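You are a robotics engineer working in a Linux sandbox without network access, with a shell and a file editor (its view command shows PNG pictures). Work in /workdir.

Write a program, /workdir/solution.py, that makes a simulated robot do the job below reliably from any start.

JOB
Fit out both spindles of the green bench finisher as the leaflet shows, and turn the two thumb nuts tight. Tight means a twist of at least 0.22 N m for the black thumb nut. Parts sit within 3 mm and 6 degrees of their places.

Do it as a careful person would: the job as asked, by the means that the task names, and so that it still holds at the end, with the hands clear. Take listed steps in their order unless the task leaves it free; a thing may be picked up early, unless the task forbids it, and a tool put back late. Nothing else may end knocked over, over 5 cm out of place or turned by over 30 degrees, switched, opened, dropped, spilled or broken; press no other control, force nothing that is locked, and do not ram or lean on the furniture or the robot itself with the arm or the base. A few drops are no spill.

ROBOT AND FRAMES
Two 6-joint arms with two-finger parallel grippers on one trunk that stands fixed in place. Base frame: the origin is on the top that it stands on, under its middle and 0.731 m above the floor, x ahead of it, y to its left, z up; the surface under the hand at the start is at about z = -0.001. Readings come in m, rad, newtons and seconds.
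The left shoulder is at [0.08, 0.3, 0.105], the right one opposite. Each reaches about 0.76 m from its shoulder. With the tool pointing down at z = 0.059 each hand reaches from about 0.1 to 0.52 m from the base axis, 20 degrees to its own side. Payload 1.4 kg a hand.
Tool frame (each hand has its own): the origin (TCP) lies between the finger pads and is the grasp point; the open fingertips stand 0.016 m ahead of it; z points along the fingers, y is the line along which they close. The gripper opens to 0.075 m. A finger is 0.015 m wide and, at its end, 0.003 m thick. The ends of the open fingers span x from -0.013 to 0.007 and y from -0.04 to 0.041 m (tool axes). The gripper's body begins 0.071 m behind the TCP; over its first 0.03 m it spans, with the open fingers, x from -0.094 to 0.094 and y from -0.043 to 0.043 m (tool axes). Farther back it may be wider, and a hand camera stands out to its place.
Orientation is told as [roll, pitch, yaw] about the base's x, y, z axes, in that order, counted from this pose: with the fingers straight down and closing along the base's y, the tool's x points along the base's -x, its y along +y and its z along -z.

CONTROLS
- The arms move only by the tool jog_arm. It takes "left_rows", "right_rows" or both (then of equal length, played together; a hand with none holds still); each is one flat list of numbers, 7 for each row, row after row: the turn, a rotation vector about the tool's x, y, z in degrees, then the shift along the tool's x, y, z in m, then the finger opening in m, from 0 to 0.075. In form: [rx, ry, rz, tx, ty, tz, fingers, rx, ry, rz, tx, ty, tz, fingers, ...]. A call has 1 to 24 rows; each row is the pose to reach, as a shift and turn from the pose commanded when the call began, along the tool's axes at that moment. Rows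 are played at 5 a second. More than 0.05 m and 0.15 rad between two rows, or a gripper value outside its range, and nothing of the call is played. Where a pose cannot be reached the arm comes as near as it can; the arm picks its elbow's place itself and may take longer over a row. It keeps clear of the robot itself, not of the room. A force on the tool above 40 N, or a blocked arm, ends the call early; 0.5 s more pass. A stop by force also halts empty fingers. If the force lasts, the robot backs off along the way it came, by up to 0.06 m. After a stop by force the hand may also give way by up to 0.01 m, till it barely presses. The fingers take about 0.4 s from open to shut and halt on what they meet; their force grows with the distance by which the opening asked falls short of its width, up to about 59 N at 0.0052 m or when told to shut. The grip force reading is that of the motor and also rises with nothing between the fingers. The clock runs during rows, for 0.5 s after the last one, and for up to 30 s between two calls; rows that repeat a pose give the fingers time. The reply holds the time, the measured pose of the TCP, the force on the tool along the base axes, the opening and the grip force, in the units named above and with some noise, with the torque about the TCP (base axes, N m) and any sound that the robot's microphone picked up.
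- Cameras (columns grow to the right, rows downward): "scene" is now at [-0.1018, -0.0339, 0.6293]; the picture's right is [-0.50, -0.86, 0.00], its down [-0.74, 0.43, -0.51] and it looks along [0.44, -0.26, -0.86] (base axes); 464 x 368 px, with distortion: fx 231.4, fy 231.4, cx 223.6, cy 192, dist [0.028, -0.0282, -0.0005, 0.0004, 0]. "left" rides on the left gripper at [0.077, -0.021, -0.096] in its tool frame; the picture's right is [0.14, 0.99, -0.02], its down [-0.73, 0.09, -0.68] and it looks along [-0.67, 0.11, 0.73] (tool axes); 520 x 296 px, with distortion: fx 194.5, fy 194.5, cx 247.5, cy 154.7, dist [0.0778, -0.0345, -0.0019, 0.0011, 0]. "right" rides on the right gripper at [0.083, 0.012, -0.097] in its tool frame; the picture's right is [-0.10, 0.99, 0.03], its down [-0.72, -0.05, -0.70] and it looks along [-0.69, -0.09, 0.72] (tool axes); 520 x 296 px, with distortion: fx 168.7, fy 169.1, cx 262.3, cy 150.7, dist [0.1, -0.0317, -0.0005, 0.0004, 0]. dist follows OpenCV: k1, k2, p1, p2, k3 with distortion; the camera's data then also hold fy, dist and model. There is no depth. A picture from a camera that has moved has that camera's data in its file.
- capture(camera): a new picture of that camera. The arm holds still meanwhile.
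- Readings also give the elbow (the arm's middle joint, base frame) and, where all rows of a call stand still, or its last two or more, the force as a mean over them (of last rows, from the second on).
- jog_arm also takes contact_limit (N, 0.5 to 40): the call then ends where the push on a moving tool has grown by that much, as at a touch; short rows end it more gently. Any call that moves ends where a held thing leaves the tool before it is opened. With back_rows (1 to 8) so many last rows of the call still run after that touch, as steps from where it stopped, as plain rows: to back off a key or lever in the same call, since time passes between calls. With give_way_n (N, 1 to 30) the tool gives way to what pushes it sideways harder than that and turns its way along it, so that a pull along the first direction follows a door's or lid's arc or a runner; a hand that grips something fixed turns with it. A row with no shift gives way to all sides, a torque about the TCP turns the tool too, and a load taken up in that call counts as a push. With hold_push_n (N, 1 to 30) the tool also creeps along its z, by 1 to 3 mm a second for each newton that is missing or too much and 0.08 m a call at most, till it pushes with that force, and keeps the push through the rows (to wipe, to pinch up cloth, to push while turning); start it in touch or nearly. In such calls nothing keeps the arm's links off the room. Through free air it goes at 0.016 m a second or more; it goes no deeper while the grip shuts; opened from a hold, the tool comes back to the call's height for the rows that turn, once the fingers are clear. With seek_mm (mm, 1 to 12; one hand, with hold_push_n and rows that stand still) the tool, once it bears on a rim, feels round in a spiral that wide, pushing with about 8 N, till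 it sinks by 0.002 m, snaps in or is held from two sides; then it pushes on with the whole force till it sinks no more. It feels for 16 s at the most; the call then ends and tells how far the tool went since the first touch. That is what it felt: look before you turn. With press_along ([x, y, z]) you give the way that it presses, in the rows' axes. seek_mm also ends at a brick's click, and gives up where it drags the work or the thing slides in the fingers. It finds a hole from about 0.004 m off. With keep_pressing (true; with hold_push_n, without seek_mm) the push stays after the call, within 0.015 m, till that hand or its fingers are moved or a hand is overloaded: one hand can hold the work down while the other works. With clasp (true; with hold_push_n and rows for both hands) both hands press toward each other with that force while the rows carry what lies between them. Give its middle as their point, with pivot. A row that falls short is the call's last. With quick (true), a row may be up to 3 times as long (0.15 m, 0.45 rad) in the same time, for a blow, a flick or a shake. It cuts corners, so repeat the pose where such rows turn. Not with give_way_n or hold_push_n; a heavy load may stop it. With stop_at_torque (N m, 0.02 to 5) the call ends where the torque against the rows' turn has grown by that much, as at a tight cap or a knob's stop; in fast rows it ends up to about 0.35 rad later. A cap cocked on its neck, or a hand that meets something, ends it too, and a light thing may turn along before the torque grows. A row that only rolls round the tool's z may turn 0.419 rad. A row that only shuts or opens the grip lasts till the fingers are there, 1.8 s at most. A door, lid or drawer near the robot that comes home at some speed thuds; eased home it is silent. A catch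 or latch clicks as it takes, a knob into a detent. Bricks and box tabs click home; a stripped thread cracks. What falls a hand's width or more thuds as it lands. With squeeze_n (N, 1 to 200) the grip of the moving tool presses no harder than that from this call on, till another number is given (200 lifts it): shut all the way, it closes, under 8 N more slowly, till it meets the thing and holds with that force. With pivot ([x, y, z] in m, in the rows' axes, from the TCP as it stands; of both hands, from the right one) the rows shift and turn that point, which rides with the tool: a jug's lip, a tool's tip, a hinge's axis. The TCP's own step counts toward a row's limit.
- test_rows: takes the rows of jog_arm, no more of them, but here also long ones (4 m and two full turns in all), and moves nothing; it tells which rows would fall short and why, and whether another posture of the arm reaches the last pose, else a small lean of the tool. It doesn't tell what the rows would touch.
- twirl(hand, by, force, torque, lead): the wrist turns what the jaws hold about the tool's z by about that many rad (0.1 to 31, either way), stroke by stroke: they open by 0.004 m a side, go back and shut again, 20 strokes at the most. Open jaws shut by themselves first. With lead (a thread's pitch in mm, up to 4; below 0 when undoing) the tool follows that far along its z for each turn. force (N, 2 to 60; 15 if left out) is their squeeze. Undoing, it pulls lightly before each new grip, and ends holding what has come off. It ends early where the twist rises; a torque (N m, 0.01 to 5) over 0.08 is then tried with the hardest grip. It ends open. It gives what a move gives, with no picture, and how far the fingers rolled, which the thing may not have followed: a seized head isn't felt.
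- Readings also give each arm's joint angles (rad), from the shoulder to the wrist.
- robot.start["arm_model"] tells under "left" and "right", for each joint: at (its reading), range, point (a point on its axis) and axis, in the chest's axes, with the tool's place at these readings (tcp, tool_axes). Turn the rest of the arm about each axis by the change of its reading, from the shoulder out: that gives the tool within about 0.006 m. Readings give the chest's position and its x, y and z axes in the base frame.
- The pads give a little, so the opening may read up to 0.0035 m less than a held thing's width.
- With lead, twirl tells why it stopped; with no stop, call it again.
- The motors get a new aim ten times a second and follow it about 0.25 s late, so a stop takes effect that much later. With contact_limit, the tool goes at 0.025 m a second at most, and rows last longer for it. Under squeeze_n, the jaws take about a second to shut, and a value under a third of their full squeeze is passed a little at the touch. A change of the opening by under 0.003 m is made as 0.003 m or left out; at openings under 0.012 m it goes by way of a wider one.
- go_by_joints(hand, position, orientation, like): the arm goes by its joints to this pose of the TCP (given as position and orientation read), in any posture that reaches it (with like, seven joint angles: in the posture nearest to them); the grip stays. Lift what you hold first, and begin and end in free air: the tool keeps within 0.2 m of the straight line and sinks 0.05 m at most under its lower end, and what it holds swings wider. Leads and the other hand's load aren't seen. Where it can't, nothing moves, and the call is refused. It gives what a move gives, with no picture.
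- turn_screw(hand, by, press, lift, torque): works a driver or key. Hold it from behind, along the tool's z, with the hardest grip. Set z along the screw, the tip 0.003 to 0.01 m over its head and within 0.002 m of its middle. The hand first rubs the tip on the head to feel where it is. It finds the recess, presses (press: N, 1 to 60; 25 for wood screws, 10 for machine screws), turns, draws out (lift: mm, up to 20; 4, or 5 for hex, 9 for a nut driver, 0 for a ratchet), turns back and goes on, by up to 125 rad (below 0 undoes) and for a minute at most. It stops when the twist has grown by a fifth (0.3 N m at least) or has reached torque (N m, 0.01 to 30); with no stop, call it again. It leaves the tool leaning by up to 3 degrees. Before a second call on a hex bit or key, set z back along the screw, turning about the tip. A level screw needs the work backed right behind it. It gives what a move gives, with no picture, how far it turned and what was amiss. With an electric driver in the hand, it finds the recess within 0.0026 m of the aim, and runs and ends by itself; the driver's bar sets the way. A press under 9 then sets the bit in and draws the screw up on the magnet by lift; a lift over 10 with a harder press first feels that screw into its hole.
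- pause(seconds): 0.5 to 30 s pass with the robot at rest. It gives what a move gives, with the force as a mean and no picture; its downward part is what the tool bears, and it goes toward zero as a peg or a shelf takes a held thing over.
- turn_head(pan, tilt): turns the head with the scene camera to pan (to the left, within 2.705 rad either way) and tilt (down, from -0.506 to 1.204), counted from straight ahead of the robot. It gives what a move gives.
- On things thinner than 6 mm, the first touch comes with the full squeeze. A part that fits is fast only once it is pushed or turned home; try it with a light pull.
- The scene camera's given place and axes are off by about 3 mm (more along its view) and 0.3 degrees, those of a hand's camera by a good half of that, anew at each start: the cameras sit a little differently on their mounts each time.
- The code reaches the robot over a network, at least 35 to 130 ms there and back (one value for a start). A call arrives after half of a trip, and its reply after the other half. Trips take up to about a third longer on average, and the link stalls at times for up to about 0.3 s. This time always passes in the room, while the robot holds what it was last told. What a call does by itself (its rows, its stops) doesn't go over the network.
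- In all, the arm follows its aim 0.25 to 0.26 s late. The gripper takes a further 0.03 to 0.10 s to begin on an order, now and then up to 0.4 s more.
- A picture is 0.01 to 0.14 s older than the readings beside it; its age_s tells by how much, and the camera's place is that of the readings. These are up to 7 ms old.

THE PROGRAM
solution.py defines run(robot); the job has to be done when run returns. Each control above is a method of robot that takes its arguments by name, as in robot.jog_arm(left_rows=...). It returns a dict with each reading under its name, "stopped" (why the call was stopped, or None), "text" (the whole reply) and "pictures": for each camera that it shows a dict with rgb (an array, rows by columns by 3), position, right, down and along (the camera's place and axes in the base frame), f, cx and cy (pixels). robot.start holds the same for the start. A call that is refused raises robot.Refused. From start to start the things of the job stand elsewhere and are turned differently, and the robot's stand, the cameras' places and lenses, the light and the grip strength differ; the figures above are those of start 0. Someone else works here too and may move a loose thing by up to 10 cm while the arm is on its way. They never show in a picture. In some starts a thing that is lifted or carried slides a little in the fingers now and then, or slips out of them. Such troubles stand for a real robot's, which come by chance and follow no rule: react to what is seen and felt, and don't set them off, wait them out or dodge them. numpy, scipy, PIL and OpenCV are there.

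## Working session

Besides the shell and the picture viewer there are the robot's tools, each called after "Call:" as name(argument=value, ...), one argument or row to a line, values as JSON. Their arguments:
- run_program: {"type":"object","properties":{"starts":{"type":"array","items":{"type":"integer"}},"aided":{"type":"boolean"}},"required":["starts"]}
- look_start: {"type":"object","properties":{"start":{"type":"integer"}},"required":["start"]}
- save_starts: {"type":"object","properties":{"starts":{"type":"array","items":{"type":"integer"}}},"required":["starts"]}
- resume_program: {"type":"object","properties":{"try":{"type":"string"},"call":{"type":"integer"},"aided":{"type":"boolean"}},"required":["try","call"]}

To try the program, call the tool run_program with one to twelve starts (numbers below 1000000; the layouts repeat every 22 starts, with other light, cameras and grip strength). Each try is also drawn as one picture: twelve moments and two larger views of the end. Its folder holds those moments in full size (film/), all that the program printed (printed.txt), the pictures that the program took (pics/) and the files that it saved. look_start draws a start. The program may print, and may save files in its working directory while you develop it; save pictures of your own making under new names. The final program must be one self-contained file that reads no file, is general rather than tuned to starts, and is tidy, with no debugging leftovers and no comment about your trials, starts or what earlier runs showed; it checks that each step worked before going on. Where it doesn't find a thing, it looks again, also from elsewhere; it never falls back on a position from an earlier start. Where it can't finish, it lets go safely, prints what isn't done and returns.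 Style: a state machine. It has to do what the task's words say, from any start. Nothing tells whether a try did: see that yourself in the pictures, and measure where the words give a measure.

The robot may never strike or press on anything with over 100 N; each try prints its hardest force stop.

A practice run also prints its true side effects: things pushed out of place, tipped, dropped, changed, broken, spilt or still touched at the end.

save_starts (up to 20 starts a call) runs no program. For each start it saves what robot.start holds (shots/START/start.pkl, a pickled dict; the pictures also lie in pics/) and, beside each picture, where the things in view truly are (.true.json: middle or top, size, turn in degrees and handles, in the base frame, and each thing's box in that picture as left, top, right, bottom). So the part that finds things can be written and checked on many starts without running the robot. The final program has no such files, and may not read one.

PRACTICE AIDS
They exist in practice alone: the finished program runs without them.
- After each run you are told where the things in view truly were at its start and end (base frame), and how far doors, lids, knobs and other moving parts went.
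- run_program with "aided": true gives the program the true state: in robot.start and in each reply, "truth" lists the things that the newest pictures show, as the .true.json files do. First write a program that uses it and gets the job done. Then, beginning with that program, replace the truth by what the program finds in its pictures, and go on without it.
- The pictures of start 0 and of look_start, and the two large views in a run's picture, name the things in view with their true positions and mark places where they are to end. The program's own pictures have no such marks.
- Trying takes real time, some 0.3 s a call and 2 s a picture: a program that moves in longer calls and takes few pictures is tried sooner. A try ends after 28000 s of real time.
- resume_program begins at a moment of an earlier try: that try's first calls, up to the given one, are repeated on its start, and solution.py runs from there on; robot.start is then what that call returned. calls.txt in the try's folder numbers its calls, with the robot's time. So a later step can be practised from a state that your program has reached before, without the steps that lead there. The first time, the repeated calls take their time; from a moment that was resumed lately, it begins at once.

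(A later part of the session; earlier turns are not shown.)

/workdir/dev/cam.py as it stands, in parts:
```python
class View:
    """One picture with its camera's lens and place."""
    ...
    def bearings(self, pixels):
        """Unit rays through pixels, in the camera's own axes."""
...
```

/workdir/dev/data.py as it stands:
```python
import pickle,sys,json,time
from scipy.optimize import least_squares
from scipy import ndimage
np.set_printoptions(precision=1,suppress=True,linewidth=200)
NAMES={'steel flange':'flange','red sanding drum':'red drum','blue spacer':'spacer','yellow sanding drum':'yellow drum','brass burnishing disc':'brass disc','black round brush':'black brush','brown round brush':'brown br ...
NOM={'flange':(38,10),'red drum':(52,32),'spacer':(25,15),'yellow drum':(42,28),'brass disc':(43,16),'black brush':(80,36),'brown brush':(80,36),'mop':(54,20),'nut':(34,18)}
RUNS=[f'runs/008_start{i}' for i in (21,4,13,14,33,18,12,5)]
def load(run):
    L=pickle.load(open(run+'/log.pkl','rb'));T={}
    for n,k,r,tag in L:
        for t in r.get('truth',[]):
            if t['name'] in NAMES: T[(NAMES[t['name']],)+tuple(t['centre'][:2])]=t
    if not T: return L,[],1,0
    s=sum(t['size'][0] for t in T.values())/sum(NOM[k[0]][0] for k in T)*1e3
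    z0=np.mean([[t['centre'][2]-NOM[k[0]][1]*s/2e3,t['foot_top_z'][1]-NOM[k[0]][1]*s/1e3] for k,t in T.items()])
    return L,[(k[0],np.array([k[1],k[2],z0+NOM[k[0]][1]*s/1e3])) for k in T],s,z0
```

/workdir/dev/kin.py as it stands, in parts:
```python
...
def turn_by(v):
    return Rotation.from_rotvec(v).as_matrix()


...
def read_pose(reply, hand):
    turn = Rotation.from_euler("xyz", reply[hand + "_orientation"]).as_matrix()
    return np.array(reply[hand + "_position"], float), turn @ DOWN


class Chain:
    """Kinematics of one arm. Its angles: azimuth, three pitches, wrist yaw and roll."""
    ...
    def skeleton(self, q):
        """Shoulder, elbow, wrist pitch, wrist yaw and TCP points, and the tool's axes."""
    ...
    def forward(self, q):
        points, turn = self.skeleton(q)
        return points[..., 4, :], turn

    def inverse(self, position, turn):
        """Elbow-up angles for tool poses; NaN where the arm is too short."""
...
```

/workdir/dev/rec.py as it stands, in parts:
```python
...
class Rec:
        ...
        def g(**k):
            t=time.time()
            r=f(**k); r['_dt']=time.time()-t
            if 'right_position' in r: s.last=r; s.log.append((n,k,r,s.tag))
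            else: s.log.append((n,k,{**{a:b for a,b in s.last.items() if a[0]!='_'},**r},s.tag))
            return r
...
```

```bash
cd /workdir; cat > dev/fit.py <<'E'
exec(open('dev/kin.py').read()+open('dev/cam.py').read()+open('dev/ring0.py').read()+open('dev/data.py').read())
ALL=pickle.load(open('dev/obs.pkl','rb'))
G={'off':np.full(6,.05),'mount':np.r_[[.002]*3,[.004]*3],'sag':np.full(6,.05),'gain':np.full(6,.02),'back':np.full(6,.01),'base':np.r_[[.01]*3,[.02]*3],'tool':np.r_[[.01]*3,[.03]*3],'s2':np.full(6,.01),'c2':np.full(6,.01),'len':np.full(6,.01)}
for run in RUNS:
    L,T,s,z0=load(run);P=np.array([t[1] for t in T]);c=Chain(L[0][2],'right');D=[];l0=c.links.copy()
    for i,cam,b,obs,pp,AA in ALL[run]:
        if cam!='right' or len(b)<5: continue
        r=L[i][2];v=View(r['pictures']['right']);p,R=read_pose(r,'right');D.append([v,b,v.bearings(obs),R.T@(v.position-p),R.T@v.axes,L[i-1][2]['_cmd']])
    mp=np.median([d[3] for d in D],0);mR=Rotation.from_matrix([d[4] for d in D]).mean().as_matrix()
    Q=np.array([c.inverse(d[0].position-d[0].axes@mR.T@mp,d[0].axes@mR.T) for d in D]);dirs=np.tanh((np.array([d[5] for d in D])-Q)/.006)
    sk,_=c.skeleton(Q);rad=np.einsum('nkj,nj->nk',sk[:,:,:2]-c.base[:2],np.c_[np.cos(Q[:,0]),np.sin(Q[:,0])]);m=(rad[:,3]*2+rad[:,4])/3
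    lever=np.c_[Q[:,0]*0,(m-rad[:,0])+.6*(rad[:,1]-rad[:,0]),m-rad[:,1],m-rad[:,2],np.sin(Q[:,4])*.1,Q[:,0]*0]
    vi=np.concatenate([[k]*len(d[1]) for k,d in enumerate(D)]);bi=np.concatenate([d[1] for d in D]);B=np.concatenate([d[2] for d in D]);f=D[0][0].focal[0]
    out=[]
    for use in (['off','mount'],['off','mount','sag'],['off','mount','gain'],['off','mount','back'],['off','mount','base'],['off','tool'],['off','mount','len'],['off','mount','sag','back'],['off','mount','sag','back','gain'],['off','mount','sag','back','s2','c2'],['off','mount','sag','back','base','tool']):
        sig=np.concatenate([G[u] for u in use]+[np.full(P.size,.0003)])
        def res(x):
            y=x*sig;g={u:np.zeros(6) for u in G};g.update({u:y[6*k:6*k+6] for k,u in enumerate(use)})
            c.links=l0+g['len'][:3]
            p,R=c.forward(Q+g['off']+g['sag']*lever+g['gain']*(Q-Q.mean(0))+g['back']*dirs+g['s2']*np.sin(2*Q)+g['c2']*np.cos(2*Q));c.links=l0
            Db=turn_by(g['base'][3:]);p=(p-c.base)@Db.T+c.base+g['base'][:3];R=Db@R
            mm=g['mount']+g['tool'];cp=p+R@(mp+mm[:3]);cR=R@turn_by(mm[3:])@mR
            d=np.einsum('nj,njk->nk',(P+y[-P.size:].reshape(-1,3))[bi]-cp[vi],cR[vi]);d/=np.linalg.norm(d,axis=1,keepdims=True)
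            return np.r_[((d-B)*f/.3).ravel(),x*.3]
        o=least_squares(res,sig*0,loss='soft_l1');e=np.linalg.norm(o.fun[:B.size].reshape(-1,3),axis=1)*.3
        out.append(f'{np.median(e):.2f}/{np.percentile(e,85):.2f}')
        if use==['off','mount','sag','back']: keep=(o.x*sig*1e3)[:24].round(0).astype(int).reshape(4,6).tolist()
    print(run[-7:],' '.join(out),'\n    ',keep)
E
time python3 dev/fit.py
```

```text
start21 0.25/0.52 0.25/0.54 0.27/0.63 0.23/0.40 0.26/0.44 0.26/0.52 0.25/0.54 0.23/0.46 0.24/0.48 0.22/0.39 0.17/0.30 
     [[12, 22, 1, 42, 17, -3], [3, 3, -3, -1, 1, -1], [0, -21, -61, -138, -24, 0], [-3, -2, 1, -1, -1, -1]]
_start4 0.32/0.74 0.33/0.67 0.39/0.84 0.33/0.68 0.26/0.60 0.32/0.75 0.25/0.61 0.31/0.75 0.33/0.78 0.30/0.69 0.20/0.48 
     [[9, -35, 110, -66, 6, -24], [-3, 4, -5, -1, 3, -2], [0, 54, -341, 43, -34, 0], [-3, 1, 0, -1, -3, -3]]
start13 0.25/0.45 0.21/0.44 0.18/0.38 0.18/0.31 0.22/0.44 0.25/0.45 0.23/0.41 0.16/0.29 0.15/0.25 0.13/0.21 0.14/0.27 
     [[10, 13, -2, 14, 30, 48], [-6, 2, 1, 2, 2, -1], [0, 1, -86, 2, -77, 0], [-4, 1, 0, -1, -1, -1]]
start14 0.28/0.55 0.22/0.51 0.23/0.49 0.28/0.49 0.23/0.45 0.28/0.55 0.25/0.46 0.23/0.45 0.22/0.43 0.21/0.42 0.20/0.39 
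     [[-7, -7, -6, -13, -21, -1], [-1, 4, -3, 0, 0, -2], [0, 30, 12, 206, -64, 0], [-2, 0, 0, -1, -2, -2]]
start33 0.24/0.43 0.24/0.43 0.20/0.44 0.22/0.43 0.22/0.39 0.24/0.43 0.22/0.42 0.22/0.44 0.22/0.45 0.21/0.43 0.17/0.31 
     [[-14, 9, -37, 29, -18, 6], [4, 6, -6, 4, -2, -2], [0, 5, 107, -61, -25, 0], [-2, 0, 1, 0, 1, 1]]
start18 0.31/0.53 0.32/0.52 0.30/0.58 0.28/0.50 0.21/0.45 0.31/0.53 0.27/0.52 0.25/0.50 0.30/0.46 0.24/0.45 0.18/0.35 
     [[-11, 19, -30, 17, -31, 22], [3, 4, -5, 1, -5, -1], [0, -3, 85, 175, 29, 0], [-3, -1, 2, 1, 1, -1]]
start12 0.28/0.43 0.25/0.38 0.23/0.39 0.18/0.32 0.25/0.39 0.28/0.43 0.26/0.42 0.17/0.27 0.16/0.28 0.15/0.26 0.11/0.23 
     [[-6, 4, -52, 9, -3, 16], [0, 3, -3, 0, -2, -1], [0, 18, 186, 112, -47, 0], [-3, 0, 0, 0, 1, -1]]
_start5 0.31/0.52 0.28/0.46 0.32/0.59 0.28/0.48 0.18/0.39 0.31/0.52 0.22/0.41 0.26/0.46 0.35/0.61 0.29/0.48 0.19/0.33 
     [[-9, 23, -2, 64, -35, -15], [0, 2, 1, 0, 0, -1], [0, -13, -59, -76, -90, 0], [-2, -1, -1, 0, 1, 1]]
real	0m14.916s
user	0m29.364s
sys	0m0.096s
```

```bash
cd /workdir; wc -l dev/*.py; cat dev/kin.py dev/cam.py
```

```text
   15 dev/a.py
   13 dev/b.py
   14 dev/c.py
   57 dev/cam.py
   16 dev/data.py
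   34 dev/e1.py
   40 dev/e2.py
   17 dev/e3.py
   28 dev/fit.py
  105 dev/kin.py
   36 dev/pnp.py
   16 dev/rec.py
   26 dev/ring0.py
   60 dev/simple.py
   11 dev/t.py
  488 total
import numpy as np
import cv2
from scipy.spatial.transform import Rotation

DOWN = np.diag([-1.0, 1.0, -1.0])
UP = np.array([0.0, 0.0, 1.0])
JOINTS = [0, 1, 3, 4, 5, 6]


def rot(axis, angle):
    """Rotation matrices about a base axis (0, 1, 2), for one angle or many."""
    c, s = np.cos(angle), np.sin(angle)
    i, j = (axis + 1) % 3, (axis + 2) % 3
    m = np.zeros(np.shape(angle) + (3, 3))
    m[..., axis, axis] = 1.0
    m[..., i, i], m[..., j, j], m[..., i, j], m[..., j, i] = c, c, -s, s
    return m


def rotvec(m):
    return Rotation.from_matrix(m).as_rotvec()


def turn_by(v):
    return Rotation.from_rotvec(v).as_matrix()


def attitude(yaw, lean):
    """Tool axes with level jaws; the fingers lean by `lean` toward the heading `yaw`."""
    return rot(2, yaw) @ rot(1, -np.asarray(lean)) @ DOWN


def read_pose(reply, hand):
    turn = Rotation.from_euler("xyz", reply[hand + "_orientation"]).as_matrix()
    return np.array(reply[hand + "_position"], float), turn @ DOWN


class Chain:
    """Kinematics of one arm. Its angles: azimuth, three pitches, wrist yaw and roll."""

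    def __init__(self, start, hand):
        model = start["arm_model"][hand]
        chest = np.array(start["chest position"])
        point = np.array(model["point"])[JOINTS] + chest
        axis = np.array(model["axis"])[JOINTS]
        tool = Rotation.from_matrix(np.array(model["tool_axes"]).T).as_matrix()
        azimuth = np.arctan2(-axis[1, 0], axis[1, 1])
        plane = rot(2, azimuth)
        self.base = np.array([point[0, 0], point[0, 1], point[1, 2]])
        wrist = point[5] + axis[5] * ((point[4] - point[5]) @ axis[5])
        self.offset = (point[1] - self.base) @ plane[:, 0]
        self.links = np.linalg.norm(np.diff([point[1], point[2], point[3], wrist], axis=0), axis=1)
        self.hand = tool.T @ (np.array(model["tcp"]) + chest - wrist)
        q = self.inverse(np.array(model["tcp"]) + chest, tool)
        pitched = plane @ rot(1, q[1] + q[2] + q[3])
        own = [UP, plane[:, 1], plane[:, 1], plane[:, 1], pitched[:, 0], tool[:, 2]]
        self.sign = np.sign(np.sum(axis * own, axis=1))
        self.zero = q - self.sign * np.array(model["at"])[JOINTS]
        ends = self.sign[:, None] * np.array(model["range"])[JOINTS] + self.zero[:, None]
        self.low, self.high = ends.min(axis=1), ends.max(axis=1)

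    def angles(self, readings):
        return self.sign * np.array(readings)[JOINTS] + self.zero

    def skeleton(self, q):
        """Shoulder, elbow, wrist pitch, wrist yaw and TCP points, and the tool's axes."""
        q = np.asarray(q)
        turn = rot(2, q[..., 0])
        points = [self.base + turn[..., 0] * self.offset]
        for k in range(3):
            turn = turn @ rot(1, q[..., k + 1])
            points.append(points[-1] + turn[..., 2] * self.links[k])
        turn = turn @ rot(0, q[..., 4]) @ rot(2, q[..., 5])
        points.append(points[-1] + turn @ self.hand)
        return np.stack(points, axis=-2), turn

    def forward(self, q):
        points, turn = self.skeleton(q)
        return points[..., 4, :], turn

    def inverse(self, position, turn):
        """Elbow-up angles for tool poses; NaN where the arm is too short."""
        wrist = position - turn @ self.hand - self.base
        azimuth = np.arctan2(wrist[..., 1], wrist[..., 0])
        local = rot(2, -azimuth) @ turn
        pitch = np.arctan2(local[..., 0, 2], local[..., 2, 2]) % (2 * np.pi)
        yaw = -np.arcsin(np.clip(local[..., 1, 2], -1, 1))
        roll = np.arctan2(local[..., 1, 0], local[..., 1, 1])
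        upper, fore, neck = self.links
        out = np.hypot(wrist[..., 0], wrist[..., 1]) - self.offset - neck * np.sin(pitch)
        high = wrist[..., 2] - neck * np.cos(pitch)
        cosine = (out ** 2 + high ** 2 - upper ** 2 - fore ** 2) / (2 * upper * fore)
        elbow = np.arccos(np.where(np.abs(cosine) <= 1, cosine, np.nan))
        shoulder = np.arctan2(out, high) - np.arctan2(fore * np.sin(elbow), upper + fore * np.cos(elbow))
        return np.stack([azimuth, shoulder, elbow, pitch - shoulder - elbow, yaw, roll], axis=-1)

    def slack(self, q):
        """The least distance of the joints from their stops; negative where out of reach."""
        return np.nan_to_num(np.minimum(q - self.low, self.high - q).min(axis=-1), nan=-9.0)

    def jacobian(self, q):
        """The TCP's shift (rows 0-2) and turn (rows 3-5) for each joint."""
        position, turn = self.forward(q)
        moved, turned = self.forward(q + 1e-5 * np.eye(6))
        return np.vstack([(moved - position).T, rotvec(turned @ turn.T).T]) / 1e-5


class View:
    """One picture with its camera's lens and place."""

    def __init__(self, picture):
        self.rgb = np.asarray(picture["rgb"])
        self.focal = np.array([picture["f"], picture.get("fy", picture["f"])])
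        self.centre = np.array([picture["cx"], picture["cy"]])
        self.dist = np.array(picture.get("dist", np.zeros(5)), float)
        axes = np.column_stack([picture["right"], picture["down"], picture["along"]])
        self.axes = Rotation.from_matrix(axes).as_matrix()
        self.position = np.array(picture["position"], float)
        self.size = np.array(self.rgb.shape[1::-1])
        corner = np.linalg.norm(np.maximum(self.centre, self.size - self.centre) / self.focal)
        radii = np.linspace(0, 4, 400)
        bent = radii * (1 + self.dist[0] * radii ** 2 + self.dist[1] * radii ** 4 + self.dist[4] * radii ** 6)
        self.widest = radii[np.argmax((bent > 1.05 * corner) | (np.gradient(bent, radii) < 0.3) | (radii > 3.9))]

    def _bend(self, xy):
        k1, k2, p1, p2, k3 = self.dist
        x, y = xy[..., 0], xy[..., 1]
        r2 = x * x + y * y
        gain = 1 + r2 * (k1 + r2 * (k2 + r2 * k3))
        return np.stack([x * gain + 2 * p1 * x * y + p2 * (r2 + 2 * x * x),
                         y * gain + p1 * (r2 + 2 * y * y) + 2 * p2 * x * y], axis=-1)

    def project(self, points):
        """Pixels of points in the base frame; far outside the picture for points out of sight."""
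        local = (np.asarray(points) - self.position) @ self.axes
        xy = local[..., :2] / np.maximum(local[..., 2:], 1e-4)
        hidden = np.sum(xy * xy, axis=-1, keepdims=True) > self.widest ** 2
        return np.where(hidden, -1e4, self._bend(np.where(hidden, 0, xy)) * self.focal + self.centre)

    def bearings(self, pixels):
        """Unit rays through pixels, in the camera's own axes."""
        bent = (np.asarray(pixels, float) - self.centre) / self.focal
        xy = bent.copy()
        for _ in range(25):
            xy = xy + 0.6 * (bent - self._bend(xy))
            xy = xy * np.minimum(1, self.widest / np.maximum(np.linalg.norm(xy, axis=-1, keepdims=True), 1e-9))
        rays = np.concatenate([xy, np.ones_like(xy[..., :1])], axis=-1)
        return rays / np.linalg.norm(rays, axis=-1, keepdims=True)

    def on_level(self, pixels, z):
        rays = self.bearings(pixels) @ self.axes.T
        return self.position + rays * ((z - self.position[2]) / rays[..., 2:])

    def shows(self, points, border=0):
        pixels = self.project(points)
        return np.all((pixels >= border) & (pixels <= self.size - 1 - border), axis=-1)

    def sample(self, points, image=None):
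        """The picture's values at a 2-D grid of points."""
        pixels = self.project(points).astype(np.float32)
        image = self.rgb if image is None else image
        return cv2.remap(image, pixels, None, cv2.INTER_LINEAR, borderMode=cv2.BORDER_REPLICATE)
```

```bash
cd /workdir; cat dev/rec.py dev/simple.py dev/e3.py dev/ring0.py dev/data.py
```

```text
import pickle, time, os
class Rec:
    def __init__(s, robot):
        s.r=robot; s.start=robot.start; s.Refused=robot.Refused; s.log=[('start',{},robot.start,'')]; s.tag=''; s.last=robot.start
    def __getattr__(s,n):
        f=getattr(s.r,n)
        def g(**k):
            t=time.time()
            r=f(**k); r['_dt']=time.time()-t
            if 'right_position' in r: s.last=r; s.log.append((n,k,r,s.tag))
            else: s.log.append((n,k,{**{a:b for a,b in s.last.items() if a[0]!='_'},**r},s.tag))
            return r
        return g
    def save(s):
        pickle.dump(s.log,open('log.pkl','wb'))

class SArm:
    def __init__(s, robot, hand):
        s.robot=robot; s.hand=hand; s.c=Chain(robot.start,hand); s.last=robot.start
        s.cmd=s.c.inverse(*read_pose(robot.start,hand)); s.w=0.075
    def q(s): return s.c.angles(s.last[s.hand+'_joint angles'])
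    def sync(s,p,R):
        o=Rotation.from_matrix(R@DOWN).as_euler('xyz')
        s.cmd=s.c.inverse(np.array(p),R)
        s.last=s.robot.go_by_joints(hand=s.hand,position=list(map(float,p)),orientation=list(map(float,o)))
        s.last['_cmd']=s.cmd.copy(); s.last['_hand']=s.hand
        return s.last
    def play(s,qs,w=None,**k):
        if w is not None: s.w=w
        out=[];prev=s.cmd
        for q in qs:
            (p0,R0),(p,R)=s.c.forward(prev),s.c.forward(q)
            n=int(max(np.linalg.norm(p-p0)/.046,np.linalg.norm(rotvec(R0.T@R))/.14))+1
            out+=[prev+(q-prev)*(i+1)/n for i in range(n)];prev=q
        qs=out
        while qs:
            part,qs=qs[:24],qs[24:]
            p0,R0=s.c.forward(s.cmd); rows=[]
            for q in part:
                p,R=s.c.forward(q); rows+=[*np.degrees(rotvec(R0.T@R)),*(R0.T@(p-p0)),s.w]
            s.last=s.robot.jog_arm(**{s.hand+'_rows':[float(x) for x in rows]},**k)
            s.cmd=np.array(part[-1]); s.last['_cmd']=s.cmd.copy(); s.last['_hand']=s.hand
            if s.last['stopped']: print('STOP',s.last['stopped']); break
        return s.last
    def joint(s,q,step=0.035,hold=0,**k):
        n=1
        while True:
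            qs=s.cmd+np.linspace(0,1,n+1)[:,None]*(q-s.cmd); p,R=s.c.forward(qs)
            if np.linalg.norm(np.diff(p,axis=0),axis=1).max()<step and np.linalg.norm(rotvec(R[1:]@R[:-1].transpose(0,2,1)),axis=1).max()<step*3: break
            n+=1
        return s.play(list(qs[1:])+[q]*hold,**k)
    def line(s,p,R,step=0.03,hold=0,**k):
        p=np.array(p,float); p0,R0=s.c.forward(s.cmd); v=rotvec(R@R0.T)
        n=int(max(np.linalg.norm(p-p0)/step,np.linalg.norm(v)/(3*step)))+1
        t=np.linspace(0,1,n+1)[1:,None]
        qs=s.c.inverse(p0+t*(p-p0),turn_by(t*v)@R0)
        assert s.c.slack(qs).min()>0,(p,qs)
        return s.play(list(qs)+[qs[-1]]*hold,**k)
    def to(s,p,yaw,lean,**k):
        q=s.c.inverse(np.array(p,float),attitude(yaw,lean)); assert s.c.slack(q)>0,(p,q)
        return s.joint(q,**k)
    DB=np.array([0.006,0.021,0.018,0.024,0.018,0.017])
    def follow(s,qs,hold=0,**k):
        qs=np.array(qs); d=np.diff(np.vstack([s.q(),qs]),axis=0)
        out=np.clip(qs+s.DB*np.clip(d/0.004,-1,1),s.c.low+.004,s.c.high-.004)
        return s.play(list(out)+[out[-1]]*hold,**k)
    def rise(s,z):
        p,R=s.c.forward(s.q()); qs=[]
        while p[2]<z:
            p=p+[0,0,.01]; q=s.c.inverse(p,R)
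            while q[3]>s.c.high[3]-.04:
                D=turn_by(-.01*rot(2,q[0])[:,1]); piv=np.array([p[0],p[1],max(.19,p[2])])
                p=piv+D@(p-piv); R=D@R; q=s.c.inverse(p,R)
            qs.append(q)
        return s.follow(qs)

VIEWS=[(-.9,.25,.27,0,.5),(-.75,.3,.25,-2.2,-.6),(-.75,.42,.25,-2.2,-.6),(-.3,.42,.26,-2.2,-.65),(.1,.42,.26,-2.2,-.65),(.6,.42,.25,-2.2,-.6),(.9,.25,.25,-2.45,-.6),(0.2,.21,.24,-2.56,-.65),(-.6,.21,.24,-2.56,-.65),(0,.2,.25,0,.45),(.3,.3,.26,0,.45),(.6,.42,.25,2.2,-.6),(.2,.4,.26,2.2,-.65),(-.2,.4,.26,2.2,-.65),(-.7,.4,.25,2.2,-.6)]
def pose(az,r,z,yaw,lean): return [.06+r*np.cos(az),-.3+r*np.sin(az),z],az+yaw,lean
def run(robot):
    robot=Rec(robot)
    try: main(robot)
    finally: robot.save()
def main(robot):
    a=SArm(robot,'right'); c=a.c
    robot.tag='rise'; a.rise(.25)
    robot.turn_head(pan=-0.45,tilt=0.95)
    robot.tag='scene'
    a.to(*pose(1.1,.2,.27,0,.5)); robot.capture(camera='scene')
    a.to(*pose(-1.2,.2,.27,0,.5)); robot.capture(camera='scene')
    robot.tag='views'
    for v in VIEWS:
        a.to(*pose(*v),step=.045,hold=1); robot.capture(camera='right')
def grid(centre, half, step, z):
    n=int(round(half/step)); t=np.arange(-n,n+1)*step
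    x,y=np.meshgrid(centre[0]+t,centre[1]+t)
    return np.dstack([x,y,np.full_like(x,z)])
def edge_field(patch,sig=0.8,soft=0.02):
    im=cv2.GaussianBlur(np.log(patch.astype(np.float32)+15),(0,0),sig)
    gx=cv2.Sobel(im,-1,1,0)/8; gy=cv2.Sobel(im,-1,0,1)/8
    a=(gx*gx).mean(2);b=(gy*gy).mean(2);c=(gx*gy).mean(2)
    n=a+b+soft**2
    return (a-b)/n,2*c/n
def ring_score(f,r):
    n=int(r+3);y,x=np.mgrid[-n:n+1,-n:n+1];d=np.hypot(x,y)+1e-9
    w=np.exp(-.5*((d-r)/.7)**2);w/=w.sum()
    return cv2.filter2D(f[0],-1,(w*(x*x-y*y)/d/d).astype(np.float32))+cv2.filter2D(f[1],-1,(w*2*x*y/d/d).astype(np.float32))
def refine(v,c,r,span=0.003):
    img=v.rgb.astype(np.float32); c=np.array(c)
    an=np.linspace(0,2*np.pi,48,endpoint=False);d=np.c_[np.cos(an),np.sin(an),0*an]
    for it in range(3):
        t=np.linspace(-span,span,31)
        s=v.sample(c+d[:,None]*(r+t)[None,:,None],img)
        g=np.linalg.norm(np.gradient(cv2.GaussianBlur(s,(0,0),2,sigmaY=.5),axis=1),axis=2)
        e=t[g.argmax(1)];A=np.c_[d[:,:2],np.ones(48)];w=np.ones(48)
        for _ in range(6):
            x=np.linalg.lstsq(A*w[:,None],e*w,rcond=None)[0];w=1/np.sqrt(1+((A@x-e)/.0004)**2)
        c[:2]+=x[:2];r+=x[2]
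    return c,r,np.mean(w**2)
import pickle,sys,json,time
from scipy.optimize import least_squares
from scipy import ndimage
np.set_printoptions(precision=1,suppress=True,linewidth=200)
NAMES={'steel flange':'flange','red sanding drum':'red drum','blue spacer':'spacer','yellow sanding drum':'yellow drum','brass burnishing disc':'brass disc','black round brush':'black brush','brown round brush':'brown brush','white felt mop':'mop','black thumb nut':'nut'}
NOM={'flange':(38,10),'red drum':(52,32),'spacer':(25,15),'yellow drum':(42,28),'brass disc':(43,16),'black brush':(80,36),'brown brush':(80,36),'mop':(54,20),'nut':(34,18)}
RUNS=[f'runs/008_start{i}' for i in (21,4,13,14,33,18,12,5)]
def load(run):
    L=pickle.load(open(run+'/log.pkl','rb'));T={}
    for n,k,r,tag in L:
        for t in r.get('truth',[]):
            if t['name'] in NAMES: T[(NAMES[t['name']],)+tuple(t['centre'][:2])]=t
    if not T: return L,[],1,0
    s=sum(t['size'][0] for t in T.values())/sum(NOM[k[0]][0] for k in T)*1e3
    z0=np.mean([[t['centre'][2]-NOM[k[0]][1]*s/2e3,t['foot_top_z'][1]-NOM[k[0]][1]*s/1e3] for k,t in T.items()])
    return L,[(k[0],np.array([k[1],k[2],z0+NOM[k[0]][1]*s/1e3])) for k in T],s,z0
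```

View /workdir/start0/pics/000_scene.png

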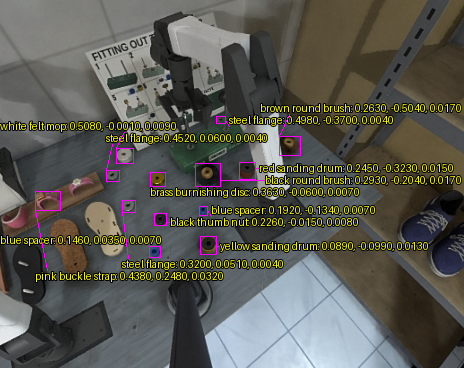

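```bash
cd /workdir; cat dev/pnp.py dev/fit.py; ls runs | tr '\n' ' '; python -c "
import pickle
L=pickle.load(open('runs/008_start21/log.pkl','rb'))
r=L[0][2]
print(r.keys())
for t in r['truth'][:3]: print(t)
print(L[1][2]['text'])
"; ls shots/0 shots/0/pics; head -c 900 shots/0/pics/*scene.true.json
```

```text
exec(open('dev/kin.py').read()+open('dev/cam.py').read()+open('dev/ring0.py').read()+open('dev/data.py').read())
def cands(v,z0,s):
    st=.0015;zp=z0+.018;x,y=np.meshgrid(np.arange(0,.7,st),np.arange(-.75,.25,st));G=np.dstack([x,y,x*0+zp])
    f=edge_field(v.sample(G),.8,.02);ok=v.shows(G,6)
    hole=ring_score(f,.0062*s/st);out=np.max([ring_score(f,r*1e-3*s/st) for r in (12.5,14,15.5,17,18.5,20,21.5,23,25,26.5,28)],axis=0)
    S=np.minimum(hole,out)*ok;pk=(S==ndimage.maximum_filter(S,15))&(S>.4)
    return G[pk]
ALL={}
for run in RUNS:
    L,T,s,z0=load(run);P=np.array([t[1] for t in T]);c=Chain(L[0][2],'right');print(run,len(T),round(s,3),round(z0,4));ALL[run]=[]
    for i,(n,k,r,tag) in enumerate(L):
        if n!='capture': continue
        v=View(r['pictures'][k['camera']]);C=cands(v,z0,s)
        if len(C)<4: continue
        U=v.project(C);p,R=read_pose(r,'right')
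        if k['camera']=='scene': p=v.position.copy()
        p0,A0=v.position.copy(),v.axes.copy()
        def setp(x): D=turn_by(x[3:]);v.position=p+x[:3]+D@(p0-p);v.axes=D@A0
        def res(x,a,b): setp(x);return np.r_[(v.project(a)-b).ravel(),x[:3]/.03]
        D=(C[:,None,:2]-P[None,:,:2]).reshape(-1,2);D=D[np.linalg.norm(D,axis=1)<.07]
        if len(D)<3: continue
        d=D[np.exp(-(np.linalg.norm(D[:,None]-D[None],axis=2)/.015)**2).sum(1).argmax()]
        M=np.linalg.norm(C[:,None,:2]-d-P[None,:,:2],axis=2);a,b=np.nonzero(M<.018);x=np.zeros(6)
        for th in (5,3,2):
            x=least_squares(res,x,args=(P[b],U[a]),loss='cauchy').x;setp(x)
            a,b=np.nonzero(np.linalg.norm(U[:,None]-v.project(P)[None],axis=2)<th)
        if len(a)<4: continue
        obs=[]
        for j in b:
            RR=NOM[T[j][0]][0]/2e3*s if 'brush' not in T[j][0] else .015*s
            if 'drum' in T[j][0] or 'nut' in T[j][0] or 1: cc,rr,qq=refine(v,P[j],.0062*s)
            obs.append(v.project(cc))
        o=least_squares(res,x,args=(P[b],np.array(obs)),loss='cauchy',f_scale=.4);setp(o.x)
        ALL[run].append((i,k['camera'],b,np.array(obs),v.position.copy(),v.axes.copy()))
        if run in RUNS[:2]: print(k['camera'][0],len(C),len(a),'q',c.angles(r['right_joint angles']),'dp',o.x[:3]*1e3,'rot',np.degrees(o.x[3:]),'tool',np.degrees(R.T@o.x[3:]),R.T@o.x[:3]*1e3,'res',np.median(np.abs(o.fun)).round(2))
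pickle.dump(ALL,open('dev/obs.pkl','wb'))
exec(open('dev/kin.py').read()+open('dev/cam.py').read()+open('dev/ring0.py').read()+open('dev/data.py').read())
ALL=pickle.load(open('dev/obs.pkl','rb'))
G={'off':np.full(6,.05),'mount':np.r_[[.002]*3,[.004]*3],'sag':np.full(6,.05),'gain':np.full(6,.02),'back':np.full(6,.01),'base':np.r_[[.01]*3,[.02]*3],'tool':np.r_[[.01]*3,[.03]*3],'s2':np.full(6,.01),'c2':np.full(6,.01),'len':np.full(6,.01)}
for run in RUNS:
    L,T,s,z0=load(run);P=np.array([t[1] for t in T]);c=Chain(L[0][2],'right');D=[];l0=c.links.copy()
    for i,cam,b,obs,pp,AA in ALL[run]:
        if cam!='right' or len(b)<5: continue
        r=L[i][2];v=View(r['pictures']['right']);p,R=read_pose(r,'right');D.append([v,b,v.bearings(obs),R.T@(v.position-p),R.T@v.axes,L[i-1][2]['_cmd']])
    mp=np.median([d[3] for d in D],0);mR=Rotation.from_matrix([d[4] for d in D]).mean().as_matrix()
    Q=np.array([c.inverse(d[0].position-d[0].axes@mR.T@mp,d[0].axes@mR.T) for d in D]);dirs=np.tanh((np.array([d[5] for d in D])-Q)/.006)
    sk,_=c.skeleton(Q);rad=np.einsum('nkj,nj->nk',sk[:,:,:2]-c.base[:2],np.c_[np.cos(Q[:,0]),np.sin(Q[:,0])]);m=(rad[:,3]*2+rad[:,4])/3
    lever=np.c_[Q[:,0]*0,(m-rad[:,0])+.6*(rad[:,1]-rad[:,0]),m-rad[:,1],m-rad[:,2],np.sin(Q[:,4])*.1,Q[:,0]*0]
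    vi=np.concatenate([[k]*len(d[1]) for k,d in enumerate(D)]);bi=np.concatenate([d[1] for d in D]);B=np.concatenate([d[2] for d in D]);f=D[0][0].focal[0]
    out=[]
    for use in (['off','mount'],['off','mount','sag'],['off','mount','gain'],['off','mount','back'],['off','mount','base'],['off','tool'],['off','mount','len'],['off','mount','sag','back'],['off','mount','sag','back','gain'],['off','mount','sag','back','s2','c2'],['off','mount','sag','back','base','tool']):
        sig=np.concatenate([G[u] for u in use]+[np.full(P.size,.0003)])
        def res(x):
            y=x*sig;g={u:np.zeros(6) for u in G};g.update({u:y[6*k:6*k+6] for k,u in enumerate(use)})
            c.links=l0+g['len'][:3]
            p,R=c.forward(Q+g['off']+g['sag']*lever+g['gain']*(Q-Q.mean(0))+g['back']*dirs+g['s2']*np.sin(2*Q)+g['c2']*np.cos(2*Q));c.links=l0
            Db=turn_by(g['base'][3:]);p=(p-c.base)@Db.T+c.base+g['base'][:3];R=Db@R
            mm=g['mount']+g['tool'];cp=p+R@(mp+mm[:3]);cR=R@turn_by(mm[3:])@mR
            d=np.einsum('nj,njk->nk',(P+y[-P.size:].reshape(-1,3))[bi]-cp[vi],cR[vi]);d/=np.linalg.norm(d,axis=1,keepdims=True)
            return np.r_[((d-B)*f/.3).ravel(),x*.3]
        o=least_squares(res,sig*0,loss='soft_l1');e=np.linalg.norm(o.fun[:B.size].reshape(-1,3),axis=1)*.3
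        out.append(f'{np.median(e):.2f}/{np.percentile(e,85):.2f}')
        if use==['off','mount','sag','back']: keep=(o.x*sig*1e3)[:24].round(0).astype(int).reshape(4,6).tolist()
    print(run[-7:],' '.join(out),'\n    ',keep)
003_start11 004_start11 005_start11 006_start11 007_start0 007_start21 007_start4 008_start10 008_start12 008_start13 008_start14 008_start18 008_start21 008_start33 008_start4 008_start5 dict_keys(['stopped', 'text', 'clock', 'left_position', 'left_orientation', 'left_ft_force', 'left_wrist_torque', 'left_width', 'left_grip_force', 'left_joint angles', 'left_elbow', 'right_position', 'right_orientation', 'right_ft_force', 'right_wrist_torque', 'right_width', 'right_grip_force', 'right_joint angles', 'right_elbow', 'chest position', 'chest axes', 'head pan, tilt', 'truth', 'pictures', 'arm_model'])
{'name': 'steel flange', 'centre': [0.525, -0.029, 0.003], 'size': [0.041, 0.041, 0.011], 'yaw': 66.0, 'tilt': 0, 'foot_top_z': [-0.002, 0.009]}
{'name': 'red sanding drum', 'centre': [0.167, -0.32, 0.015], 'size': [0.056, 0.056, 0.034], 'yaw': 171.0, 'tilt': 0, 'foot_top_z': [-0.002, 0.032]}
{'name': 'blue spacer', 'centre': [0.294, -0.195, 0.006], 'size': [0.027, 0.027, 0.016], 'yaw': 127.0, 'tilt': 0, 'foot_top_z': [-0.002, 0.014]}
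clock: 3.0
left_position: [0.4003, 0.2922, 0.1156]
left_orientation: [-0.017, -0.002, 0.007]
left_ft_force: [-0.9, -0.2, -0.4]
left_wrist_torque: [-0.01, -0.02, 0.02]
left_width: 0.075
left_grip_force: 0.0
left_joint angles: [0.012, 0.436, 0.0, 1.328, 1.374, 1.553, 0.019]
left_elbow: [0.1921, 0.2978, 0.344]
right_position: [0.1653, -0.5439, 0.2513]
right_orientation: [-0.292, -0.185, 0.017]
right_ft_force: [-0.9, 0.0, -2.7]
right_wrist_torque: [0.08, -0.02, 0.06]
right_width: 0.075
right_grip_force: 0.0
right_joint angles: [-1.028, -0.147, 0.0, 1.464, 1.48, 1.562, -1.018]
right_elbow: [0.0499, -0.284, 0.3659]
right joints allow a turn about the tool's z of: [3.316, -1.047]
chest position: [0.0, 0.0001, 0.1049]
chest axes: [[1.0, 0.0, 0.0], [0.0, 1.0, 0.0], [0.0, 0.0, 1.0]]
head pan, tilt: [-0.572, 0.93]
shots/0:
pics
start.pkl

shots/0/pics:
000_left.json
000_left.png
000_left.true.json
000_right.json
000_right.png
000_right.true.json
000_scene.json
000_scene.png
000_scene.true.json
{"time_s": 0.0, "things": [{"name": "steel flange", "centre": [0.498, -0.37, 0.004], "size": [0.037, 0.037, 0.01], "yaw": 95.0, "tilt": 0, "foot_top_z": [-0.001, 0.009], "box": [216, 116, 225, 123]}, {"name": "red sanding drum", "centre": [0.245, -0.323, 0.015], "size": [0.05, 0.05, 0.031], "yaw": 104.0, "tilt": 0, "foot_top_z": [-0.001, 0.03], "box": [239, 162, 255, 179]}, {"name": "blue spacer", "centre": [0.192, -0.134, 0.007], "size": [0.024, 0.024, 0.015], "yaw": -72.0, "tilt": 0, "foot_top_z": [-0.001, 0.014], "box": [199, 206, 207, 215]}, {"name": "yellow sanding drum", "centre": [0.089, -0.099, 0.013], "size": [0.041, 0.041, 0.027], "yaw": -36.0, "tilt": 0, "foot_top_z": [-0.001, 0.027], "box": [200, 236, 216, 254]}, {"name": "blue spacer", "centre": [0.146, 0.035, 0.007], "size": [0.024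, 0.024, 0.015], "yaw": 27.0, "tilt": 0, "foot_top_z": [-0.001, 0.014], "box": [149, 246, 160,
```

```bash
cd /workdir; cat > dev/sheet.py <<'E'
import pickle,sys,numpy as np,cv2
def sheet(ims,cols,name,scale=1):
    ims=[cv2.resize(np.asarray(i),None,fx=scale,fy=scale,interpolation=cv2.INTER_CUBIC if scale>1 else cv2.INTER_AREA) for i in ims]
    h=max(i.shape[0] for i in ims);w=max(i.shape[1] for i in ims);rows=-(-len(ims)//cols)
    o=np.zeros((rows*h,cols*w,3),np.uint8)
    for k,i in enumerate(ims): o[k//cols*h:k//cols*h+i.shape[0],k%cols*w:k%cols*w+i.shape[1]]=i
    cv2.imwrite('/workdir/v/'+name+'.png',o[...,::-1])
def label(im,t):
    im=np.ascontiguousarray(im).copy();cv2.putText(im,str(t),(2,11),0,.4,(255,255,0),1);return im
if __name__=='__main__':
    L=pickle.load(open(sys.argv[1]+'/log.pkl','rb'))
    C=[label(r['pictures'][k['camera']]['rgb'],f'{i} {t}') for i,(n,k,r,t) in enumerate(L) if n=='capture']
    sheet(eval('C['+sys.argv[2]+']'),int(sys.argv[3]),'s',float(sys.argv[4]) if len(sys.argv)>4 else 1);print(len(C))
E
python dev/sheet.py runs/008_start13 3:15 3 0.9
```

```text
17
```

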